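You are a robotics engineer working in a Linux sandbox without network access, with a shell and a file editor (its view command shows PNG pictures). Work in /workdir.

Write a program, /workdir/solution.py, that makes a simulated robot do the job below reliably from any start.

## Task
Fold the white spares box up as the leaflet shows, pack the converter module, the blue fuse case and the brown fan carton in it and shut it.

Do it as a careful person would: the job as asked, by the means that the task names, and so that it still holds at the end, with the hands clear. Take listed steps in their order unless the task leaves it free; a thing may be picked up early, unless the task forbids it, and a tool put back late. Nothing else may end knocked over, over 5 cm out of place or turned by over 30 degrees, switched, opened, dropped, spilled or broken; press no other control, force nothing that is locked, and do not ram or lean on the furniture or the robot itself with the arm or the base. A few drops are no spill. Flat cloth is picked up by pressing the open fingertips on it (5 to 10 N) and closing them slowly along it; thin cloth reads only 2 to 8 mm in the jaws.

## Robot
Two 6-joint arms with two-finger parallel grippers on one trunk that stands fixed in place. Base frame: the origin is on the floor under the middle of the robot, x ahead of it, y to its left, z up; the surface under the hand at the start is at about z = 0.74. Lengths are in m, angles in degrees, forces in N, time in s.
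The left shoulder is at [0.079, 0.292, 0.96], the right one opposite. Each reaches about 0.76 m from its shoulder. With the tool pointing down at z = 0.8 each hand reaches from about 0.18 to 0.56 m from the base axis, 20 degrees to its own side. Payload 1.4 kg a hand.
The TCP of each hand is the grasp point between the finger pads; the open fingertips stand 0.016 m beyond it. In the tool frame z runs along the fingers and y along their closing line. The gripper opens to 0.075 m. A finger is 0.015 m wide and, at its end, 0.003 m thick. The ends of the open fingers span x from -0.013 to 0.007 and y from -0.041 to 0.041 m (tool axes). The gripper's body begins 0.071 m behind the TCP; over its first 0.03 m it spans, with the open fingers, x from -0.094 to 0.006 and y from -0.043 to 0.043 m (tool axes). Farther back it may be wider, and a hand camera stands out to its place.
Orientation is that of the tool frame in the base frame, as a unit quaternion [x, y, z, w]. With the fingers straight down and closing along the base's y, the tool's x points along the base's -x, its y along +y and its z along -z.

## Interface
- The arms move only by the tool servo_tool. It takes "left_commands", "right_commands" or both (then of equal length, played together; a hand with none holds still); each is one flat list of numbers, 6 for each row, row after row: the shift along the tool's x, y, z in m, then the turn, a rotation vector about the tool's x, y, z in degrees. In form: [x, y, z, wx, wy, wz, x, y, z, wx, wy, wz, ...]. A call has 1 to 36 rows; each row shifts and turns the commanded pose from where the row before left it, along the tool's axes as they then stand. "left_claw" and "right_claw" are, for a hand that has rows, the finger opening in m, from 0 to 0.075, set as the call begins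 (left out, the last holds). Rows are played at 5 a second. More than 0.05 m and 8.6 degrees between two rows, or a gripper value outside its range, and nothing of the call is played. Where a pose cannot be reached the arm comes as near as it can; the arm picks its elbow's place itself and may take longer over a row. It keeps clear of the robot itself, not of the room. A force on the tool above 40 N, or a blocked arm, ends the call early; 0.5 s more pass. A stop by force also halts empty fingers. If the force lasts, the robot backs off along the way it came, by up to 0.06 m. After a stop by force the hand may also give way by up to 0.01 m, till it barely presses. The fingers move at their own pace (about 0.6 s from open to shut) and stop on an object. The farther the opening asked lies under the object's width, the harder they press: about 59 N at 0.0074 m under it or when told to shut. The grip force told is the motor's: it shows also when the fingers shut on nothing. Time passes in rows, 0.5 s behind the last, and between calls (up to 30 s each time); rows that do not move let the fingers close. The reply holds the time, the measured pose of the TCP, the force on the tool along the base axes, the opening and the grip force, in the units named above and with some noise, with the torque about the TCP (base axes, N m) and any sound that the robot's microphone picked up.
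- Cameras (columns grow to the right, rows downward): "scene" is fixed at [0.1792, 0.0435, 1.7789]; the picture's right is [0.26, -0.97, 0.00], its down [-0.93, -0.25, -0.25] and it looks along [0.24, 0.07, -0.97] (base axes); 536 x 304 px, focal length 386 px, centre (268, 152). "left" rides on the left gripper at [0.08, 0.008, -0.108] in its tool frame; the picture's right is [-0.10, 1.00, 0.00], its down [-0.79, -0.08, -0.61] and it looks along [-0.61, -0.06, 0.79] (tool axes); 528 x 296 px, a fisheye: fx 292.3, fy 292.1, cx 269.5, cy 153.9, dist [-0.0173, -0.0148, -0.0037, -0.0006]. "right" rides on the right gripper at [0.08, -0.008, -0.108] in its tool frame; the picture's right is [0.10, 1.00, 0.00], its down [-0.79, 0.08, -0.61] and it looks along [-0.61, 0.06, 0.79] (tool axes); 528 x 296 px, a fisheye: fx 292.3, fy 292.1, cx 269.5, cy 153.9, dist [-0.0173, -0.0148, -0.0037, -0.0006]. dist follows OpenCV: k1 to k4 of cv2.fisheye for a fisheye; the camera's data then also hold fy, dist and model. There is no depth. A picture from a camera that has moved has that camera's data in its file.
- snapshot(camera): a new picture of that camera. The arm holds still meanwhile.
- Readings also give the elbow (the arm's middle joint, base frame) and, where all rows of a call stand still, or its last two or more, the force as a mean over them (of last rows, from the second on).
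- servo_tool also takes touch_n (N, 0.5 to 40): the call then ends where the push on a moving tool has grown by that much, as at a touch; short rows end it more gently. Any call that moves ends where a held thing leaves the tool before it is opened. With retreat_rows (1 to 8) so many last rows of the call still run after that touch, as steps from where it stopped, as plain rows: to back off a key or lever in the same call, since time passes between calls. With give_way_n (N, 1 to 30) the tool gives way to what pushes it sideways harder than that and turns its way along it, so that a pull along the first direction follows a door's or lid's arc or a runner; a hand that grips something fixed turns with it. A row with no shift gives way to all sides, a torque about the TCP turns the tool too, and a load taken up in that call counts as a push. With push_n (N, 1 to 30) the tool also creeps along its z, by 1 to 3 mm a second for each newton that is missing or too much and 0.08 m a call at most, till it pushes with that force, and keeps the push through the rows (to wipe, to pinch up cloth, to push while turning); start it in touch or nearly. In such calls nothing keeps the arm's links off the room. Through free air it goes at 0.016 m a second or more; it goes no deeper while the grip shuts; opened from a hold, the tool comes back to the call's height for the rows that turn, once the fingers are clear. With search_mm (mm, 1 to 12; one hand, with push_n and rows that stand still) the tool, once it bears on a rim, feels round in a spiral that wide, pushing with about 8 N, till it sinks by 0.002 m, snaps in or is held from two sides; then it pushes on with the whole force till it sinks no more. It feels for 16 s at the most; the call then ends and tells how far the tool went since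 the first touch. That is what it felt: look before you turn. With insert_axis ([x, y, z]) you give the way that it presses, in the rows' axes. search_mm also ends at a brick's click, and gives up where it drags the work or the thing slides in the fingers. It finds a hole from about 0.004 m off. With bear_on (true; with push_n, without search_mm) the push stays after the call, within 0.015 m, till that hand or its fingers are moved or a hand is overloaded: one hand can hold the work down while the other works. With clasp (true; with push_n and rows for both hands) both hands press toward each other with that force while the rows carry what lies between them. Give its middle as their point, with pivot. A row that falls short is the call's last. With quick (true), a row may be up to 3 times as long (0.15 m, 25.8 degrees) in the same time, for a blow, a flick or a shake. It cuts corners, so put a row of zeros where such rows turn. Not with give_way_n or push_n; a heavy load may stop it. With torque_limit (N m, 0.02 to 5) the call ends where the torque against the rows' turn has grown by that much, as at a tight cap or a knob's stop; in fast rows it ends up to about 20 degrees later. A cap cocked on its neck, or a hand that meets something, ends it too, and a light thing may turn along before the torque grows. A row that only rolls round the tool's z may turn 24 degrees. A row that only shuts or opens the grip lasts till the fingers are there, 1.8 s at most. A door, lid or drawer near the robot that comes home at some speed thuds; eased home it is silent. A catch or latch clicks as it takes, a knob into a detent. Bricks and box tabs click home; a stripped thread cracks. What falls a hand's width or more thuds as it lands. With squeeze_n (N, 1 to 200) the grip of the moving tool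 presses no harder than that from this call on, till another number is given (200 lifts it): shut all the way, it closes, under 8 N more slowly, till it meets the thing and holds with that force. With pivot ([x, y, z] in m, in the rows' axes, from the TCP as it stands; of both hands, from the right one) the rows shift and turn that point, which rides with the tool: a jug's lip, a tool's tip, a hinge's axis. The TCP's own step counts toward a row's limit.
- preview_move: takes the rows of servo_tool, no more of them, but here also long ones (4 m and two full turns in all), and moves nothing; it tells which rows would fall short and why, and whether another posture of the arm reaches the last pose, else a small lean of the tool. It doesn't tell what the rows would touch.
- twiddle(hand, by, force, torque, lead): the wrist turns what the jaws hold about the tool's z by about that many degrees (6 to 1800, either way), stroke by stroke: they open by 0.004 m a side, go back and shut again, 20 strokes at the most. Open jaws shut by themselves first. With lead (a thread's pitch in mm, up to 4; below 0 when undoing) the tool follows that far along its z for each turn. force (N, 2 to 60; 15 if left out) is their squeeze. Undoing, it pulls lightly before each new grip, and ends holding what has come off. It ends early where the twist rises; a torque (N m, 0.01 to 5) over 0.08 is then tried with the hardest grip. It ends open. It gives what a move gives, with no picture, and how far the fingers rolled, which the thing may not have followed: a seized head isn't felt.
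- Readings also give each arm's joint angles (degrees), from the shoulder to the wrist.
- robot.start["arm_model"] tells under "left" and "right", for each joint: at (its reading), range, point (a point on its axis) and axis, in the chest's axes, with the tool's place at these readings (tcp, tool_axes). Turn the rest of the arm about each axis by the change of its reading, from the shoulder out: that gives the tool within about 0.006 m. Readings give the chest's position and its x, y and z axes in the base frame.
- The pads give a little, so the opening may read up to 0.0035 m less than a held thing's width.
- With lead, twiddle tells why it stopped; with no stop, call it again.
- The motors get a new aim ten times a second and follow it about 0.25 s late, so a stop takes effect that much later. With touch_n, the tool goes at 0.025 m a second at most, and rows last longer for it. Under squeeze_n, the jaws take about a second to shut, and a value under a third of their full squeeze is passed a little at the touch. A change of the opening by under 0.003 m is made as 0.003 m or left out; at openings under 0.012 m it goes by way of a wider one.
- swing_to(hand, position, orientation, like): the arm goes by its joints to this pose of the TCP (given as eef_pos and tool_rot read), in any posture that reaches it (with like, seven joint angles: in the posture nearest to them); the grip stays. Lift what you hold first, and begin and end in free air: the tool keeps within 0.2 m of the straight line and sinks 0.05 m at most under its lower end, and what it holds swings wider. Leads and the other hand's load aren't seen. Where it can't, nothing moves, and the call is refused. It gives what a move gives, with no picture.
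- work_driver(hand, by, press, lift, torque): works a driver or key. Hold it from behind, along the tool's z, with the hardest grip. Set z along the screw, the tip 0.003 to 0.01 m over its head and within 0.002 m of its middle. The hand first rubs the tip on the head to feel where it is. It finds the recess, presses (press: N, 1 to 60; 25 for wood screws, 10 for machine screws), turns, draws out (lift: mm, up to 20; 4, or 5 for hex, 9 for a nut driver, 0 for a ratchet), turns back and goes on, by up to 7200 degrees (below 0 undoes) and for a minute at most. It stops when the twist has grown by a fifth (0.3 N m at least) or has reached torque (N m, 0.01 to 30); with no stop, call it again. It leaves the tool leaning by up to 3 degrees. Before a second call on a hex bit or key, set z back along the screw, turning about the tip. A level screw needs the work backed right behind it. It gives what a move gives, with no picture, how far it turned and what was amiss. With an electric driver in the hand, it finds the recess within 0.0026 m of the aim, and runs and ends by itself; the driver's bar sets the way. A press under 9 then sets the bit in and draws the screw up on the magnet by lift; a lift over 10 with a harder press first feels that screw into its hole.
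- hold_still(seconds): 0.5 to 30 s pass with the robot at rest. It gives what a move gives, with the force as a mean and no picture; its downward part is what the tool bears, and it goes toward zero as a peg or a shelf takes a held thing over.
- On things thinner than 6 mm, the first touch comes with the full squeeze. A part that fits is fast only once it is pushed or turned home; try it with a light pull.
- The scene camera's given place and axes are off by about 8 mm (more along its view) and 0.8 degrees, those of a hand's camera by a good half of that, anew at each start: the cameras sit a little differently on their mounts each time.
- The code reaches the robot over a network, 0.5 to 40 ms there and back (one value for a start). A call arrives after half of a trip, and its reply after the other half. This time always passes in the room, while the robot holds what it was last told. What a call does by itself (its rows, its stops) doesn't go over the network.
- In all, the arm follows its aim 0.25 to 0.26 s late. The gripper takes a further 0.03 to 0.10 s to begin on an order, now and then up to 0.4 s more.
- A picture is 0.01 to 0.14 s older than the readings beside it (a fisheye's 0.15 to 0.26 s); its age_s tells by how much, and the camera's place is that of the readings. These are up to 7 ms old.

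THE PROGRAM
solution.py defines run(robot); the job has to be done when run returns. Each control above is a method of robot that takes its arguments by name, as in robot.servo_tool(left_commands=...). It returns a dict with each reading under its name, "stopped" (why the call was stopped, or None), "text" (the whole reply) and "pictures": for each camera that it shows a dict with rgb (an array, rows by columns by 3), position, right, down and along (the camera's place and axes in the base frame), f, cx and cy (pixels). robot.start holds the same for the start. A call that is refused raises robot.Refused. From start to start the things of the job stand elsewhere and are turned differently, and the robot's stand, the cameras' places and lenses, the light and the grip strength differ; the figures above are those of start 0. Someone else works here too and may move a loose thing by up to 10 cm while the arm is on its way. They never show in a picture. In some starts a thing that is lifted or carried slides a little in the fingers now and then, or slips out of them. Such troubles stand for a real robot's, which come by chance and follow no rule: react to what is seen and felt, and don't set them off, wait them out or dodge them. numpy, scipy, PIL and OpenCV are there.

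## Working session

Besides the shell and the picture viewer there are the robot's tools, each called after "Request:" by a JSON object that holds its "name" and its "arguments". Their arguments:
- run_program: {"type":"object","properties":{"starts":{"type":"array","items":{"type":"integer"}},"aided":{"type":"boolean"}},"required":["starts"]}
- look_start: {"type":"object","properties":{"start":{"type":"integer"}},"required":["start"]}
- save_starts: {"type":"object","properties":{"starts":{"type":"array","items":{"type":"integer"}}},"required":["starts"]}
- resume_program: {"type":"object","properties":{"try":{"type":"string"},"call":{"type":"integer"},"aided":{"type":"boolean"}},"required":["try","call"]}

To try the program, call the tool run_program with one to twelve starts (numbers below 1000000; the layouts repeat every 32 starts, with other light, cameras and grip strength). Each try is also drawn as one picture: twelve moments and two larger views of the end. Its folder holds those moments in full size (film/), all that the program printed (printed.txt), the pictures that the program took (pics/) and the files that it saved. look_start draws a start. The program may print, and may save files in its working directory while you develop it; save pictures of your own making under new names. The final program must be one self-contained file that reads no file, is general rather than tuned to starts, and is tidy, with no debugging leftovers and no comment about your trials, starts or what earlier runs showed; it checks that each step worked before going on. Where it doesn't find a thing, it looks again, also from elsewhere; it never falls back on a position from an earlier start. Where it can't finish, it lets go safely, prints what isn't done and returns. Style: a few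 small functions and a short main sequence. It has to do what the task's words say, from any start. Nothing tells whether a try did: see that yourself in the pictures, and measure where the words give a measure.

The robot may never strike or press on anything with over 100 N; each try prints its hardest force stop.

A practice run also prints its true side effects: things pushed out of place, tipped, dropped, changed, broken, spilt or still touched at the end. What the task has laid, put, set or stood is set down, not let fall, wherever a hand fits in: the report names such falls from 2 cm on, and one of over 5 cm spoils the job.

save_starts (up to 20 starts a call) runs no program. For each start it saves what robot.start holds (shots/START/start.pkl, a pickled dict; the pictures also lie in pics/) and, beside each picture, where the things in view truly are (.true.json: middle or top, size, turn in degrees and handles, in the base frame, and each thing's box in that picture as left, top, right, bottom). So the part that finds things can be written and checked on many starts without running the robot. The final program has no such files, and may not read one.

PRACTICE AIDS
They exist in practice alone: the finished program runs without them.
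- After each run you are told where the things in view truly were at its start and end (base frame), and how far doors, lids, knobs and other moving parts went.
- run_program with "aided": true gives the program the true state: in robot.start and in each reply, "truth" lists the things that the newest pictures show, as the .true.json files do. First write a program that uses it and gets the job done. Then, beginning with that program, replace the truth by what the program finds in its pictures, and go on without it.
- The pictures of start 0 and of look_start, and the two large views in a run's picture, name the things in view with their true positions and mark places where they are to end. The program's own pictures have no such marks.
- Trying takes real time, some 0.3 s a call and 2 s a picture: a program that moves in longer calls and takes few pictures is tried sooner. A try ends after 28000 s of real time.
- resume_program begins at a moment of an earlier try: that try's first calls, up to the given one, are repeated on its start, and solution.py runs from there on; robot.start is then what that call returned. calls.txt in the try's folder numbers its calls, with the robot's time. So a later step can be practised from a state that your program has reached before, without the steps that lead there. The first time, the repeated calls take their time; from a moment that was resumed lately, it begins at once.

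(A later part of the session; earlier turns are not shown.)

```bash
cd /workdir; ls; ls src dev; wc src/*; cat solution.py; cat src/a_geo.py src/b_box.py
```

```text
dev
geo.py
last.sh
pics
runs
shots
solution.py
src
start0
v
dev:
__pycache__
act.py
base.py
bundle.py
cal.py
colfit.py
colfit2.py
colfit3.py
dry.py
ed.py
full.py
kin1.py
lg.py
lib.py
lj.py
maps.py
mock.py
mont.py
ortho.py
plan.py
prim.py
rig.py
scan.py
show.py
sm.py
stiff.py
t2.py
t_ang.py
t_p.py
t_see.py
t_tr.py
tips.py
tt.py
wrap.py

src:
a_geo.py
b_box.py
bb_table.py
c_arm.py
d_rig.py
e_move.py
f_fold.py
g_front.py
h_pack.py
z_main.py
  161   647  5132 src/a_geo.py
  194  1293  9787 src/b_box.py
  113   762  5921 src/bb_table.py
  305  1716 14817 src/c_arm.py
  170   928  7944 src/d_rig.py
  183  1155  8402 src/e_move.py
  143   908  6410 src/f_fold.py
  131   639  5314 src/g_front.py
  139   727  5772 src/h_pack.py
   39   142  1400 src/z_main.py
 1578  8917 70899 total
exec(open('/workdir/dev/wrap.py').read())
def main(robot):
    CHEAT[0]=1; rig=restore(robot,'083_start18',476); steps(rig,4,5)
"""Fold the white spares box as its leaflet shows, pack the three spare parts in it and shut it.

Lengths are in mm and angles in degrees. The box frame lies on the table under the middle of the
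box's floor, y toward the lid. A '+' in a panel's name means the +x side, away from the robot.
"""
import contextlib
import itertools

import cv2
import numpy as np
from scipy.ndimage import map_coordinates
from scipy.optimize import least_squares, minimize
from scipy.spatial.transform import Rotation

TABLE = 740.0   # height of the table top
CARD = 3.0      # thickness of the card
TIP = 15.4      # from the TCP to the fingertips
OPEN = 75.0     # widest opening of the fingers
X, Y, Z = np.eye(3)


class Trouble(Exception):
    """A step that can't be finished."""


# ---------------------------------------------------------------- geometry

def sin(degrees):
    return np.sin(np.radians(degrees))


def cos(degrees):
    return np.cos(np.radians(degrees))


def bearing(v):
    return np.degrees(np.arctan2(v[1], v[0]))


def wrap(degrees):
    return (degrees + 180) % 360 - 180


def unit(v):
    return v / (np.linalg.norm(v, axis=-1, keepdims=True) + 1e-12)


def rot(axis, degrees):
    return cv2.Rodrigues(np.asarray(axis, float) * np.radians(degrees))[0]


def square(axes):
    """Rounded axes made exactly square."""
    return Rotation.from_matrix(axes).as_matrix()


def pose(position, axes=np.eye(3)):
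    T = np.eye(4)
    T[:3, :3], T[:3, 3] = axes, position
    return T


def inv(T):
    return pose(-T[:3, :3].T @ T[:3, 3], T[:3, :3].T)


def apply(T, points):
    return np.asarray(points, float) @ T[:3, :3].T + T[:3, 3]


def turn_about(point, axis, degrees):
    R = rot(axis, degrees)
    return pose(point - R @ point, R)


def from_vector(v):
    """A pose from its shift and its rotation vector."""
    return pose(v[:3], rot(v[3:6], 1))


def to_vector(T):
    return np.r_[T[:3, 3], np.degrees(Rotation.from_matrix(T[:3, :3]).as_rotvec())]


def on_table(x, y, yaw=0.0):
    return pose([x, y, TABLE], rot(Z, yaw))


def place_of(T):
    """x, y and yaw of a pose."""
    return np.array([T[0, 3], T[1, 3], bearing(T[:, 0])])


def raised(T, height):
    return pose([0, 0, height]) @ T


def pointing(camera, lean=0.0, toward=None):
    """Tool axes: the camera at that bearing, the fingers down but for a lean toward a bearing."""
    down = rot(Z, camera) @ np.diag([1.0, -1.0, -1.0])
    toward = camera + 180 if toward is None else toward
    return rot([sin(toward), -cos(toward), 0], lean) @ down


def tip_at(point, axes, tip=(0, 0, TIP)):
    """The pose of the TCP that has a point of the tool at a given place."""
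    return pose(np.asarray(point, float) - axes @ tip, axes)


# ---------------------------------------------------------------- pictures

class Picture:
    """A picture with the pose and the lens of its camera."""

    def __init__(self, data, camera=None, white=None):
        self.data = data
        axes = np.column_stack([data['right'], data['down'], data['along']])
        given = pose(np.array(data['position']) * 1000, square(axes))
        self.camera = given if camera is None else camera
        self.focal = np.array([data['f'], data.get('fy', data['f'])])
        self.centre = np.array([data['cx'], data['cy']])
        rgb = data['rgb'].astype(np.float32) + 1
        lowest = rgb.min(axis=2)
        self.white = np.median(rgb[lowest >= np.percentile(lowest, 96)], axis=0) if white is None else white
        self.rgb = rgb / self.white
        self.free = np.zeros(rgb.shape[:2], np.uint8)
        self.free[8:-8, 8:-8] = 1

    def cover(self, corners):
        """Take what a convex body hides out of the free part of the picture."""
        a, b = np.array(list(itertools.combinations(corners, 2))).transpose(1, 0, 2)
        hull = cv2.convexHull(self.project(np.linspace(a, b, 6)).reshape(-1, 2).astype(np.int32))
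        cv2.fillConvexPoly(self.free, hull, 0)
        cv2.polylines(self.free, [hull], True, 0, 5)

    def shows(self, pixels):
        return map_coordinates(self.free, [pixels[..., 1], pixels[..., 0]], order=0) > 0

    def project(self, points):
        P = apply(inv(self.camera), points)
        if self.data.get('model') == 'fisheye':
            r = np.hypot(P[..., 0], P[..., 1]) + 1e-9
            t = np.minimum(np.arctan2(r, P[..., 2]), 1.45)
            scale = t * np.polyval([*self.data['dist'][::-1], 1], t * t) / r
        else:
            scale = 1 / np.maximum(P[..., 2], 1.0)
        return P[..., :2] * scale[..., None] * self.focal + self.centre

    def colours(self, pixels):
        """Red, green and blue as parts of white; zero outside the picture."""
        at = [pixels[..., 1], pixels[..., 0]]
        return [map_coordinates(self.rgb[..., c], at, order=1) for c in range(3)]

    def kinds(self, blur):
        """A map of the picture: 1 on white card, -1 on wood, 0 on anything else."""
        r, _, b = np.moveaxis(self.rgb, 2, 0)
        card = (b > 0.72 * r) & (b > 0.42)
        wood = (b < 0.64 * r) & (r > 0.3)
        return cv2.GaussianBlur(card.astype(np.float32) - wood, (0, 0), blur)


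# ---------------------------------------------------------------- the box and how it is seen

def blank():
    """Each panel's parent and outline on the flat blank: anticlockwise, the crease first."""
    def band(y0, half0, y1, half1):
        return np.sign(y1 - y0) * np.array([(-half0, 0), (half0, 0), (half1, 0), (-half1, 0)]) + \
            np.outer([y0, y0, y1, y1], [0, 1])

    def mirrored(outline, sx, sy=1):
        outline = np.array(outline) * (sx, sy)
        return outline if sx * sy > 0 else np.roll(outline[::-1], 2, axis=0)

    side = [(101.5, 78.2), (101.5, -78.2), (155, -78.2), (155, 78.2)]
    ear = [(105, 78.2), (153, 78.2), (153, 118.7), (143, 138.8), (105, 138.8)]
    wing = [(97, 282.8), (97, 141), (108.4, 144.5), (121, 155), (131.8, 170.3), (142.6, 190.5), (142.6, 265)]
    panels = {'floor': (None, band(-81.5, 101.5, 81.5, 101.5)),
              'front': ('floor', band(-81.5, 102.7, -134.5, 102.7)),
              'top': ('front', band(-134.5, 99.2, -141.3, 99)),
              'inner': ('top', band(-141.3, 99, -193.3, 96.1)),
              'back': ('floor', band(81.5, 101.7, 134.7, 101.7)),
              'lid': ('back', band(134.7, 98, 287.5, 98)),
              'flap': ('lid', band(287.5, 93.3, 334.2, 81))}
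    for sx, s in ((1, '+'), (-1, '-')):
        panels['side' + s] = ('floor', mirrored(side, sx))
        panels['front ear' + s] = ('side' + s, mirrored(ear, sx, -1))
        panels['back ear' + s] = ('side' + s, mirrored(ear, sx))
        panels['wing' + s] = ('lid', mirrored(wing, sx))
    return panels


PANELS = blank()
NAMES = list(PANELS)


def depth_in(outline, points):
    """How far points lie inside a convex anticlockwise outline."""
    inward = unit(np.roll(outline, -1, axis=0) - outline)[:, ::-1] * (-1, 1)
    return (points[..., :2] @ inward.T - (outline * inward).sum(1)).min(axis=-1)


def rim_points():
    """Points round both faces of all panels: place, outward direction, face (1: upper), own panel,
    and the panel across a crease or -1."""
    rows = []
    for k, (_, outline) in enumerate(PANELS.values()):
        for a, b in zip(outline, np.roll(outline, -1, axis=0)):
            count, along = int(np.linalg.norm(b - a) / 5), unit(b - a)
            rows += [(*(a + (b - a) * (i + 0.5) / count), CARD / 2, along[1], -along[0], 0, face, k)
                     for i in range(count) for face in (1, -1)]
    rows = np.array(rows)
    points, outward, face, owner = rows[:, :3], rows[:, 3:6], rows[:, 6], rows[:, 7].astype(int)
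    across = np.full(len(rows), -1)
    for k, (_, outline) in enumerate(PANELS.values()):
        across[depth_in(outline, points + outward) > 0] = k
    points[(points[:, 1] < -193) & (np.abs(np.abs(points[:, 0]) - 55.5) < 17.5), 1] -= 2.9   # the tabs
    points += np.where(across[:, None] < 0, np.outer(face, Z), outward) * CARD / 2
    return points, outward, face, owner, across


RIM, OUTWARD, FACE, OWNER, ACROSS = rim_points()


def folded(angles):
    """Each panel's pose, from the flat blank to the box frame."""
    poses = {'floor': np.eye(4)}
    for name in NAMES[1:]:
        parent, (a, b, *_) = PANELS[name]
        poses[name] = poses[parent] @ turn_about(np.r_[a, CARD / 2], np.r_[unit(b - a), 0], angles[name])
    return np.array(list(poses.values()))


def carried(poses, owner, points):
    return np.einsum('nij,nj->ni', poses[owner, :3, :3], points) + poses[owner, :3, 3]


class Edges:
    """The edges of white card that a camera should see against something darker or a brown cut edge."""

    def __init__(self, picture, frame, angles, leave_out=()):
        poses = frame @ folded(angles)
        eye = picture.camera[:3, 3]
        points = carried(poses, OWNER, RIM)
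        ray = unit(points - eye)
        outward = np.einsum('nij,nj->ni', poses[OWNER, :3, :3], OUTWARD)
        facing = -FACE * (ray * poses[OWNER, :3, 2]).sum(1)
        covered, backed = np.full((2, len(RIM)), -np.inf)
        for k, T in enumerate(poses):
            start, way = apply(inv(T), eye), (points - eye) @ T[:3, :3]
            t = (CARD / 2 - start[2]) / (way[:, 2] + 1e-9)
            depth = depth_in(PANELS[NAMES[k]][1], start + way * t[:, None])
            depth[(OWNER == k) | (ACROSS == k) | (t < 0)] = -np.inf
            covered = np.where(t < 0.995, np.maximum(covered, depth), covered)
            backed = np.where(t < 0.995, backed, np.maximum(backed, depth))
        cut = ACROSS < 0
        fold = ~cut & (FACE * (ray * poses[ACROSS, :3, 2]).sum(1) > 0.03)
        clear = (cut | fold) & (facing > 0.15) & (backed < -3.5)
        beside_cut = cut & ((ray * outward).sum(1) < -0.35) & ((facing > 0) | (backed > 0))
        keep = (clear | beside_cut) & (covered < -3.5) & ~np.isin(OWNER, leave_out)
        keep &= picture.shows(picture.project(points))
        self.owner, self.local, self.outward, self.clear = OWNER[keep], RIM[keep], OUTWARD[keep], clear[keep]
        self.darkward = np.where(beside_cut[:, None], np.outer(-FACE, Z), OUTWARD)[keep]

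    def points(self, frame, angles, out=0.0):
        return carried(frame @ folded(angles), self.owner, self.local + out * self.outward)

    def find(self, picture, frame, angles, reach):
        """Per edge point: whether a white edge is found within reach (pixels), where, its normal,
        and whether anything bright lies there at all."""
        poses = frame @ folded(angles)
        at, beside = (picture.project(carried(poses, self.owner, self.local + d))
                      for d in (0, np.cross(Z, self.outward)))
        normal = unit(beside - at)[:, ::-1] * (1, -1)
        beyond = picture.project(carried(poses, self.owner, self.local + self.darkward))
        normal *= np.sign(((beyond - at) * normal).sum(1))[:, None]
        steps = np.arange(-reach - 2.5, reach + 2.6, 0.5)
        pixels = at[:, None] + normal[:, None] * steps[:, None]
        r, _, b = picture.colours(pixels)
        paleness = b / (r + 1e-3)
        drop = b[:, 3:-7] - b[:, 7:-3]
        inner, outer = np.s_[:, 1:-9], np.s_[:, 9:-1]
        good = (paleness[inner] > 0.62) & (b[inner] > 0.25) & (drop > 0.07) & picture.shows(pixels)[outer]
        good &= (paleness[inner] > paleness[outer] + 0.12) | (b[outer] < 0.55 * b[inner])
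        score = good * np.minimum(drop, 0.2 + drop / 10) * np.exp(-0.5 * (steps[5:-5] / reach) ** 2)
        rows, best = np.arange(len(at)), score.argmax(1)
        near = np.abs(np.arange(drop.shape[1]) - best[:, None]) <= 3
        weight = near * np.maximum(drop - drop[rows, best, None] / 2, 1e-6)
        shift = (weight * steps[5:-5]).sum(1) / weight.sum(1)
        return good[rows, best], at + normal * shift[:, None], normal, r[:, len(steps) // 2] > 0.4


def search_place(picture, frame, angles, reach, swing, step):
    """The pose within reach and swing of the given one where the box's outline fits the picture best."""
    edges = Edges(picture, frame, angles)
    kinds = picture.kinds(2.0)
    pairs = np.array([edges.points(np.eye(4), angles, out * step)[edges.clear][::2] for out in (-0.7, 0.7)])
    line = np.arange(-reach, reach + 1, step)
    shifts = np.array(list(itertools.product(line, line, [0])))
    best = (-np.inf, frame)
    for yaw in np.arange(-swing, swing + 1, step / 2.5):
        turned = frame @ pose([0, 0, 0], rot(Z, yaw))
        pixels = picture.project(apply(turned, pairs) + shifts[:, None, None])
        seen = map_coordinates(kinds, [pixels[..., 1], pixels[..., 0]], order=0)
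        score = (np.minimum(seen[:, 0], -seen[:, 1]) + 0.3 * (seen[:, 0] - seen[:, 1])).sum(1)
        best = max(best, (score.max(), pose(shifts[score.argmax()]) @ turned), key=lambda b: b[0])
    return best[1]


def search_angle(picture, frame, angles, name, low, high):
    """The angle of one crease, from low to high, that the picture bears out best."""
    def evidence(angle):
        trial = {**angles, name: angle}
        found, _, _, bright = Edges(picture, frame, trial).find(picture, frame, trial, 2.5)
        return found.sum() - 0.6 * (bright & ~found).sum() - abs(angle - angles[name]) / 20
    return max(np.arange(low, high + 1, 2.5), key=evidence)


def branch(name):
    """The numbers of a panel and of all that hang on it."""
    return [NAMES.index(name)] + [k for child, (parent, _) in PANELS.items() if parent == name
                                  for k in branch(child)]


def fit_box(picture, frame, angles, reaches, leave_out=(), tilt=1.0):
    """Fit the box's pose and its folded creases to a picture.

    Gives the pose, the angles, the number of edge points that agree and their share of those expected.
    """
    free = [name for name in NAMES[1:] if angles[name] != 0]
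    spread = np.r_[12, 12, 5 * tilt, tilt, tilt, 4, [4] * len(free)]
    pivot = pose(apply(inv(frame), apply(picture.camera, [0, 0, 200])) * (1, 1, 0))

    def state(v):
        bent = {name: angles[name] + d for name, d in zip(free, v[6:])}
        return frame @ pivot @ from_vector(v) @ inv(pivot), {**angles, **bent}

    def misfit(v):
        off = ((picture.project(edges.points(*state(v))) - seen) * normal).sum(1)[found]
        return np.r_[off / (1 + reach / 5), v / spread]

    v = np.zeros(len(spread))
    for reach in reaches:
        edges = Edges(picture, *state(v), leave_out)
        found, seen, normal, bright = edges.find(picture, *state(v), reach)
        count = found.sum()

        def loss(z):
            rho = np.array([z, np.ones_like(z), np.zeros_like(z)])
            rho[:, :count] = np.log1p(2 * z[:count]) / 2, 1 / (1 + 2 * z[:count]), 0 * z[:count]
            return rho
        v = least_squares(misfit, v, loss=loss, x_scale=spread, max_nfev=5).x
    agree = int((np.abs(misfit(v)[:count]) < 1).sum())
    return *state(v), agree, agree / max(1, (found | bright).sum())
```

```bash
cd /workdir; cat src/bb_table.py src/c_arm.py
```

```text
# ---------------------------------------------------------------- the table and the parts on it

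def grid(xs, ys, z):
    """Points over a level plane, x along the columns."""
    x, y = np.meshgrid(xs, ys)
    return np.dstack([x, y, np.full(x.shape, float(z))])


class Table:
    """Where the table top is free, where its near edge lies and where the leaflet begins."""
    XS, YS = np.arange(100, 900, 5), np.arange(-600, 800, 5)

    def __init__(self, pictures, frame):
        cells = grid(self.XS, self.YS, TABLE)
        wood, card = np.zeros((2, *cells.shape[:2]))
        for picture in pictures:
            r, g, b = picture.colours(picture.project(cells))
            wood += (b < 0.64 * r) & (b > 0.25 * r) & (np.abs(g - 0.7 * r) < 0.11 * r) & (r > 0.3)
            card += (b > 0.75 * r) & (b > 0.5)
        on_blank = np.any([depth_in(outline, apply(inv(frame), cells)) > -12 for _, outline in PANELS.values()], axis=0)
        top = cv2.morphologyEx(((wood > card) | on_blank).astype(np.uint8), cv2.MORPH_OPEN, np.ones((7, 7)))
        labels = cv2.connectedComponents(top)[1]
        top = (labels == labels[on_blank][0]).astype(np.uint8)
        top = cv2.morphologyEx(top, cv2.MORPH_CLOSE, np.ones((23, 23)), borderValue=0)
        self.inland = 5 * cv2.distanceTransform(top, cv2.DIST_L2, 3)
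        rows = top[(self.YS > -200) & (self.YS < 600)]
        self.edge = np.percentile(self.XS[rows.argmax(axis=1)][rows.any(axis=1)], 35)
        leaflet = (card > wood) & ~on_blank & (cells[..., 0] > self.edge + 250) & (np.abs(cells[..., 1] - 300) < 300)
        leaflet = cv2.morphologyEx(leaflet.astype(np.uint8), cv2.MORPH_OPEN, np.ones((13, 9)))
        self.far = cells[leaflet > 0][:, 0].min(initial=900)

    def bears(self, point):
        """Whether a finger can be set on the table at a point."""
        inland = self.inland[np.abs(self.YS - point[1]).argmin(), np.abs(self.XS - point[0]).argmin()]
        return inland > 20 and self.edge + 20 < point[0] < self.far - 30


class Part:
    """One of the things to pack, known by the look of its top face."""

    def __init__(self, name, size, face, marks, colour):
        self.name, self.size, self.colour, self.pose = name, np.array(size), colour, None
        self.reach, self.symmetry = np.array(face) / 2 + 5, 90 if size[0] == size[1] else 180
        canvas = np.full((400, 400, 3), WOOD, np.float32)
        for (x, y, length, width, ring), shade in marks:
            centre, half = np.array([200 + 4 * x, 200 + 4 * y], int), np.array([2 * length, 2 * width])
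            if ring:
                cv2.circle(canvas, centre, int(half[0]), shade, 6 * ring)
            else:
                cv2.rectangle(canvas, centre - half, centre + half, shade, -1)
        self.canvas = np.log(cv2.GaussianBlur(canvas, (0, 0), 4))

    def template(self, step):
        """Points over the top face, and its colours there."""
        points = grid(*(np.arange(-(r // step), r // step + 1) * step for r in self.reach), self.size[2])
        pixels = (200 + 4 * points).astype(int)
        return points, self.canvas[pixels[..., 1], pixels[..., 0]]

    def find(self, picture, middle, reach):
        """Look for the part within reach of a place; tells whether it is there."""
        def seen(points):
            return np.log(np.dstack(picture.colours(picture.project(points))) + 0.05)

        def likeness(v):
            return cv2.matchTemplate(seen(apply(on_table(*v), points)), colours, cv2.TM_CCOEFF_NORMED)[0, 0]

        points, colours = self.template(2)
        line = np.arange(-reach - 50, reach + 50, 2)
        area, best = grid(line, line, self.size[2]), (0, None)
        for yaw in range(0, 360, 12):
            places = apply(on_table(*middle[:2], yaw), area)
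            there = seen(places)
            scores = cv2.matchTemplate(there, colours, cv2.TM_CCOEFF_NORMED)
            centres = tuple(slice(n // 2, n // 2 + m) for n, m in zip(points.shape, scores.shape))
            scores *= self.colour(*np.moveaxis(np.exp(there), 2, 0))[centres]
            k = np.unravel_index(scores.argmax(), scores.shape)
            best = max(best, (scores[k], [*places[centres][k][:2], yaw]), key=lambda b: b[0])
        if best[0] < 0.4:
            return False
        points, colours = self.template(1)
        fit = minimize(lambda v: -likeness(v), best[1], method='Nelder-Mead', options={
            'initial_simplex': best[1] + 4 * np.eye(4, 3, -1), 'xatol': 0.2, 'fatol': 0.01})
        if -fit.fun > 0.6:
            x, y, yaw = fit.x
            before = 0 if self.pose is None else place_of(self.pose)[2]
            self.pose = on_table(x, y, yaw - self.symmetry * round((yaw - before) / self.symmetry))
        return -fit.fun > 0.6


def share(mask, size):
    """How much of a square round each cell is set."""
    return cv2.blur(mask.astype(np.float32), (size, size))


WOOD = (0.66, 0.47, 0.3)


def spare_parts():
    white, ink = (1.0, 1.0, 1.05), (0.27, 0.22, 0.2)
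    return [Part('converter module', (76, 44, 18), (52, 28),
                 [((0, 0, 70, 46, 0), (0.45, 0.45, 0.4)), ((0, 0, 58, 33, 0), (0.58, 0.58, 0.58)),
                  ((0, 0, 44, 16, 0), white), ((0, 0, 38, 4, 0), (0.65, 0.65, 0.65))],
                 lambda r, g, b: (share((g > 1.3 * r) & (g > 1.3 * b), 45) > 0.01) & (share(b > 0.8 * r, 13) > 0.8)),
            Part('blue fuse case', (70, 45, 19), (58, 33),
                 [((0, 0, 70, 45, 0), (0.18, 0.33, 0.78)), ((0, 0, 54, 22, 0), white),
                  ((0, 0, 48, 5, 0), (0.65, 0.65, 0.65))],
                 lambda r, g, b: share(b > 1.8 * r, 35) > 0.12),
            Part('brown fan carton', (50, 50, 18), (44, 44),
                 [((0, 0, 48, 48, 0), (0.82, 0.63, 0.41)), ((0, 9.5, 21, 21, 1), ink),
                  ((0, -12.25, 39, 6, 0), (0.55, 0.43, 0.3))],
                 lambda r, g, b: share((b < 0.75 * r) & (g < 0.9 * r) & (r > 0.25), 25) > 0.85)]

# ---------------------------------------------------------------- arms and hands

JOINTS = [0, 1, 3, 4, 5, 6]                            # of the seven readings, those that move
STIFFNESS = np.array([80, 80, 80, 10, 10, 10]) * 17.45   # of the joints, N mm for each degree
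MOST_GIVE = 115                                        # of the tool under a push, mm
MOST_TRIM = np.array([5, 5, 4, 20, 20, 8])
FINGERTIP = np.array([0, 0, TIP])
SEEN_TIPS = np.array([[7.2, -38.6, 12], [7.2, 38.6, 12]])   # ends of the open fingers as a camera sees them
FINGER = np.array([(7, 0, 14), (7, 2, 14), (-7, 0, 14), (7, 0, -58), (7, 22, -50), (-20, 32, -62),
                   (-55, 0, -40), (-55, 20, -45)])
PALM = np.array(list(itertools.product((7, -60), (-48, 48), (-66, -80))))
BULK = np.array([*itertools.product((-94, 6), (-43, 43), (-71, -101)),
                 *itertools.product((62, 100), (-25, 25), (-95, -128))])   # corners of gripper and camera


class Arm:
    """The kinematics of an arm."""

    def __init__(self, model, chest):
        self.home = np.array(model['at'])[JOINTS]
        self.limits = np.array(model['range'])[JOINTS].T
        self.points = apply(chest, 1000 * np.array(model['point'])[JOINTS])
        self.axes = unit(np.array(model['axis'])[JOINTS]) @ chest[:3, :3].T
        self.tool = chest @ pose(1000 * np.array(model['tcp']), square(np.transpose(model['tool_axes'])))

    def chain(self, joints):
        """The pose of the TCP, and each joint's place and axis."""
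        T, points, axes = np.eye(4), [], []
        for point, axis, angle in zip(self.points, self.axes, joints - self.home):
            points.append(apply(T, point))
            axes.append(T[:3, :3] @ axis)
            T = T @ turn_about(point, axis, angle)
        return T @ self.tool, np.array(points), np.array(axes)

    def forward(self, joints):
        return self.chain(joints)[0]

    def torques(self, joints, point, force):
        """What each joint gives to a force at a point of the tool."""
        T, points, axes = self.chain(joints)
        return np.cross(axes, apply(T, point) - points) @ force

    def inverse(self, goal, joints, offsets, lever=200):
        """The joint angles for a pose, found from the given ones, and by how much they miss it.

        A miss in orientation counts as the way that the end of the lever goes.
        """
        for _ in range(50):
            T, points, axes = self.chain(joints)
            error = np.r_[goal[:3, 3] - T[:3, 3], lever * cv2.Rodrigues(goal[:3, :3] @ T[:3, :3].T)[0].ravel()]
            J, miss = np.radians(np.hstack([np.cross(axes, T[:3, 3] - points), lever * axes])), np.linalg.norm(error)
            for _ in range(2):
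                step = np.linalg.solve(J @ J.T + (0.01 + miss / 12) * np.eye(6), J @ error)
                allowed = np.clip(joints + step, *(self.limits + offsets))
                J[(allowed == joints) & (step != 0)] = 0
            before, joints = joints, allowed
            if np.abs(joints - before).max() < 0.02:
                break
        return joints, miss


class Hand:
    """An arm with its gripper and camera. Poses are true ones; commands are in the terms of the readings."""

    def __init__(self, rig, name, start):
        self.rig, self.name = rig, name
        self.arm = Arm(start['arm_model'][name],
                       pose(1000 * np.array(start['chest position']), np.transpose(start['chest axes'])))
        self.offsets, self.trim = np.zeros((2, 6))
        self.command = self.reading
        self.mount = inv(self.reading) @ Picture(start['pictures'][name]).camera
        self.white, self.holding, self.adrift = None, False, False

    def read(self, what):
        return np.array(self.rig.readings[f'{self.name}_{what}'])

    @property
    def reading(self):
        return pose(1000 * self.read('eef_pos'), Rotation.from_quat(self.read('tool_rot')).as_matrix())

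    @property
    def joints(self):
        return self.read('joint angles')[JOINTS] + self.offsets

    @property
    def pose(self):
        return self.arm.forward(self.joints) @ inv(self.arm.forward(self.joints - self.offsets)) @ self.reading

    @property
    def gap(self):
        return 1000 * float(self.read('finger_gap'))

    @property
    def laden(self):
        return self.gap > 20 and self.read('grasp_force') > 8

    def radial(self, point):
        """The bearing of a point from the shoulder."""
        return bearing(point[:2] - self.arm.points[0, :2])

    def distance(self, points):
        """How far points lie from the shoulder, seen from above."""
        return np.linalg.norm((points - self.arm.points[0])[..., :2], axis=-1)

    def posture(self, goal):
        """The joint angles for any pose, and by how much they miss it."""
        heading = self.radial(goal[:3, 3]) * self.arm.axes[0, 2]
        roll = wrap(self.radial(goal[:3, 3]) + 180 - bearing(goal[:, 0])) * self.arm.axes[0, 2]
        seed = np.clip(np.r_[heading, 25, 85, 60, 90, roll], *self.arm.limits)
        return self.arm.inverse(goal, seed, self.offsets)

    def ease(self, poses):
        """How well the arm runs through these poses: above 0 if clear of joint limits, table and trunk."""
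        joints, scores = self.posture(poses[0])[0], [20]
        for T in poses:
            joints, miss = self.arm.inverse(T, joints, self.offsets)
            if miss > 1:
                return -miss
            bulk, wrist = np.vstack([apply(T, BULK), T[:3, 3]]), self.arm.chain(joints)[1][3:5]
            scores += [np.abs(self.arm.limits + self.offsets - joints).min() - 2, (joints[2] - self.offsets[2]) / 2,
                       bulk[:-1, 2].min() - TABLE - 15, wrist[:, 2].min() - TABLE - 60,
                       off_trunk(bulk) - 35, off_trunk(wrist) - 70,
                       self.distance(bulk).min() - 110]
        return min(scores)

    def choose(self, options, poses_of):
        """The easiest of some options, the earlier ones preferred, or None if the arm can do none."""
        best, best_score = None, -np.inf
        for rank, option in enumerate(options):
            handicap = 8 * rank / len(options)
            if best_score >= 20 - handicap:
                break
            ease = self.ease(poses_of(option))
            if ease > 0 and ease - handicap > best_score:
                best, best_score = option, ease - handicap
        return best

    def aim(self, goal, press=0.0, point=FINGERTIP):
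        """The command that brings the soft arm to a pose while a point of the tool presses down."""
        joints = self.arm.inverse(goal, self.joints, self.offsets)[0]
        give = self.arm.torques(joints, point, -press * Z) / STIFFNESS
        give /= max(1, np.linalg.norm((self.arm.forward(joints + give) - goal)[:3, 3]) / MOST_GIVE)
        return self.arm.forward(joints - self.offsets + self.trim + give)

    def play(self, commands, gap=None, squeeze=200, still=0, step=30, turn=7):
        """Run through commands in rows; tells whether the last was reached without a stop."""
        way = [self.command]
        for T in commands:
            move = to_vector(inv(way[-1]) @ T)
            count = int(max(np.linalg.norm(move[:3]) / step, np.linalg.norm(move[3:]) / turn)) + 1
            way += [way[-1] @ from_vector(move * (i + 1) / count) for i in range(count)]
        way += way[-1:] * still
        grip = {} if gap is None else {f'{self.name}_claw': float(np.clip(gap, 0, OPEN)) / 1000, 'squeeze_n': squeeze}
        for first in range(0, len(way) - 1, 36):
            part = way[first:first + 37]
            rows = [to_vector(inv(a) @ b) * [1e-3, 1e-3, 1e-3, 1, 1, 1] for a, b in zip(part, part[1:])]
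            self.command = part[-1]
            if not self.rig.act('servo_tool', **{f'{self.name}_commands': np.ravel(rows).tolist()}, **grip):
                return False
        return True

    def go(self, *goals, press=0.0, **how):
        return self.play([self.aim(T, press) for T in goals], **how)

    def learn(self, goal, gain=0.7):
        """Trim the joints' commands by what the arm lags behind a pose."""
        lag = self.arm.inverse(goal, self.joints, self.offsets)[0] - self.joints
        self.trim = np.clip(self.trim + gain * lag, -MOST_TRIM, MOST_TRIM)

    def settle(self, goal, within=1.5, **how):
        """Go to a pose in free air and make up for friction and sag."""
        self.go(goal, **how)
        for _ in range(4):
            if np.linalg.norm(apply(self.pose - goal, FINGERTIP)) > within:
                self.learn(goal)
                self.go(goal)

    def lift(self, height, **how):
        """Stop pressing and go straight up."""
        self.holding, self.trim = False, np.zeros(6)
        self.go(self.pose, raised(self.pose, height), step=20, **how)

    def travel(self, goal, gap=None, over=None):
        """Go anywhere, by way of a height over the table: if none is given, one that clears the box."""
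        def high(joints):
            T = self.arm.forward(joints)
            T = raised(T, max(0, TABLE + (over or self.rig.height() + 55) - T[2, 3]))
            joints, miss = self.arm.inverse(T, joints, self.offsets)
            return joints if miss < 1 else self.arm.inverse(T, joints, self.offsets, 40)[0]

        self.holding, self.trim = False, np.zeros(6)
        last = self.posture(goal)[0]
        for _ in range(3):
            start, end = high(self.joints), high(last)
            way = [*map(high, np.linspace(start, end, int(np.abs(end - start).max() / 12) + 2)), last]
            if self.play([self.arm.forward(j - self.offsets) for j in way], gap, still=2, step=45, turn=8):
                return self.realign()
            self.lift(40)
        raise Trouble(f"the {self.name} hand can't get to where it is needed")

    def realign(self):
        """A stop leaves the robot's own aim only roughly known; a move to an absolute pose sets it anew."""
        if self.adrift:
            with contextlib.suppress(self.rig.robot.Refused):
                self.adrift = not self.rig.act(
                    'swing_to', hand=self.name, position=(self.command[:3, 3] / 1000).tolist(),
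                    orientation=Rotation.from_matrix(self.command[:3, :3]).as_quat().tolist(),
                    like=self.read('joint angles').tolist())
                self.rig.wait(0.5)

    def park(self):
        """Draw the hand back to its own side."""
        side = np.sign(self.arm.points[0, 1])
        rest = pose([260, 460 * side, TABLE + 260], pointing(180 + 40 * side))
        if np.linalg.norm(self.pose[:3, 3] - rest[:3, 3]) > 50:
            self.travel(rest, OPEN)

    def view(self, target, around=0.0, distance=320.0):
        """Point the camera at a place from about that far, and from so far round from the arm's own side."""
        def at(option):
            further, lean, swing = option
            axes = pointing(self.radial(target) + 180 + around * swing, lean)
            return [tip_at(target, axes, apply(self.mount, [0, 0, distance + further]))]

        lowest = TABLE + self.rig.height() + 40
        options = itertools.product((0, 50, 110, 180), (0, -12, 12, 24), (1, 0.5))
        option = self.choose([option for option in options if at(option)[0][2, 3] > lowest], at)
        if option:
            self.travel(*at(option), None if self.laden else OPEN)
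        return option is not None

    def photo(self):
        """A picture of the hand's camera, the gripper's own parts taken out of it."""
        data = self.rig.call('snapshot', camera=self.name)['pictures'][self.name]
        picture = Picture(data, self.pose @ self.mount, self.white)
        for side in (1, -1):
            picture.cover(apply(self.pose, (FINGER + [0, self.gap / 2, 0]) * [1, side, 1]))
        picture.cover(apply(self.pose, PALM))
        return picture

    def press_on(self, grip, press, gap=0.0):
        """Set the fingers on the box in a pose given in its frame, and keep them pressed there."""
        self.travel(raised(self.rig.frame @ grip, 85), OPEN)
        on = self.rig.look(self) @ grip
        self.settle(raised(on, 10), gap=gap)
        self.go(on, press=3, step=5)
        self.holding = self.go(on, press=press)


def off_trunk(points):
    """The least distance of some points from the beam that carries the shoulders."""
    return np.hypot(np.maximum(points[:, 0] - 167, 0), np.maximum(points[:, 2] - 860, 0)).min()


class Section:
    """Moves of a hand in an upright plane across the box, the fingers closing in that plane.

    A way point is (inward, up, gap, tilt[, press]): the place of one fingertip from the origin, the
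    opening, the tilt of the gripper's body toward the inside, and a force downward.
    """

    def __init__(self, hand, origin, outward, camera, lean=0.0, finger='inner'):
        self.hand, self.origin, self.frame = hand, np.r_[origin, 0], hand.rig.frame
        self.out = rot(Z, outward) @ X
        self.axes = pointing(camera, lean)
        self.sign = -np.sign(self.axes[:, 1] @ self.out) * (1 if finger == 'inner' else -1)
        self.corner, self.last = 6.5 * np.sign(lean), None

    def tip(self, gap):
        return np.array([self.corner, self.sign * gap / 2, TIP])

    def pose(self, inward, up, gap, tilt, *_):
        axes = rot(np.cross(self.out, Z), tilt) @ self.axes
        return self.frame @ tip_at(self.origin - inward * self.out + up * Z, axes, self.tip(gap))

    def hover(self, *point):
        """Come to a way point over the box and look where the box is."""
        self.hand.travel(self.pose(*point), gap=point[2])
        self.frame, self.last = self.hand.rig.look(self.hand), point

    def review(self, point, *creases):
        """Draw back to a way point and look what has become of some creases."""
        hand, rig = self.hand, self.hand.rig
        hand.travel(self.pose(*point), OPEN)
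        if not rig.see(hand.photo(), creases):
            rig.inspect(hand, *creases, sideways=True)

    def go(self, *way, **how):
        self.last = way[-1][:4]
        return self.hand.play([self.hand.aim(self.pose(*w), sum(w[4:]), self.tip(w[2])) for w in way], **how)

    def settle(self, point, **how):
        self.hand.settle(self.pose(*point), **how)
        self.last = point

    def follow(self, *way, step=9, again=0):
        """Go through way points in short steps, making up after each for what the arm lags behind."""
        for point in way:
            start, end = np.array(self.last), np.array(point)
            count = int(np.abs((end - start) * [1, 1, 0.7, 1.5]).max() / step) + 1
            for part in [*np.linspace(0, 1, count + 1)[1:], *[1] * again]:
                w = start + (end - start) * part
                if self.go(w, gap=w[2] if abs(end[2] - start[2]) > 1 else None):
                    self.hand.learn(self.pose(*w))
```

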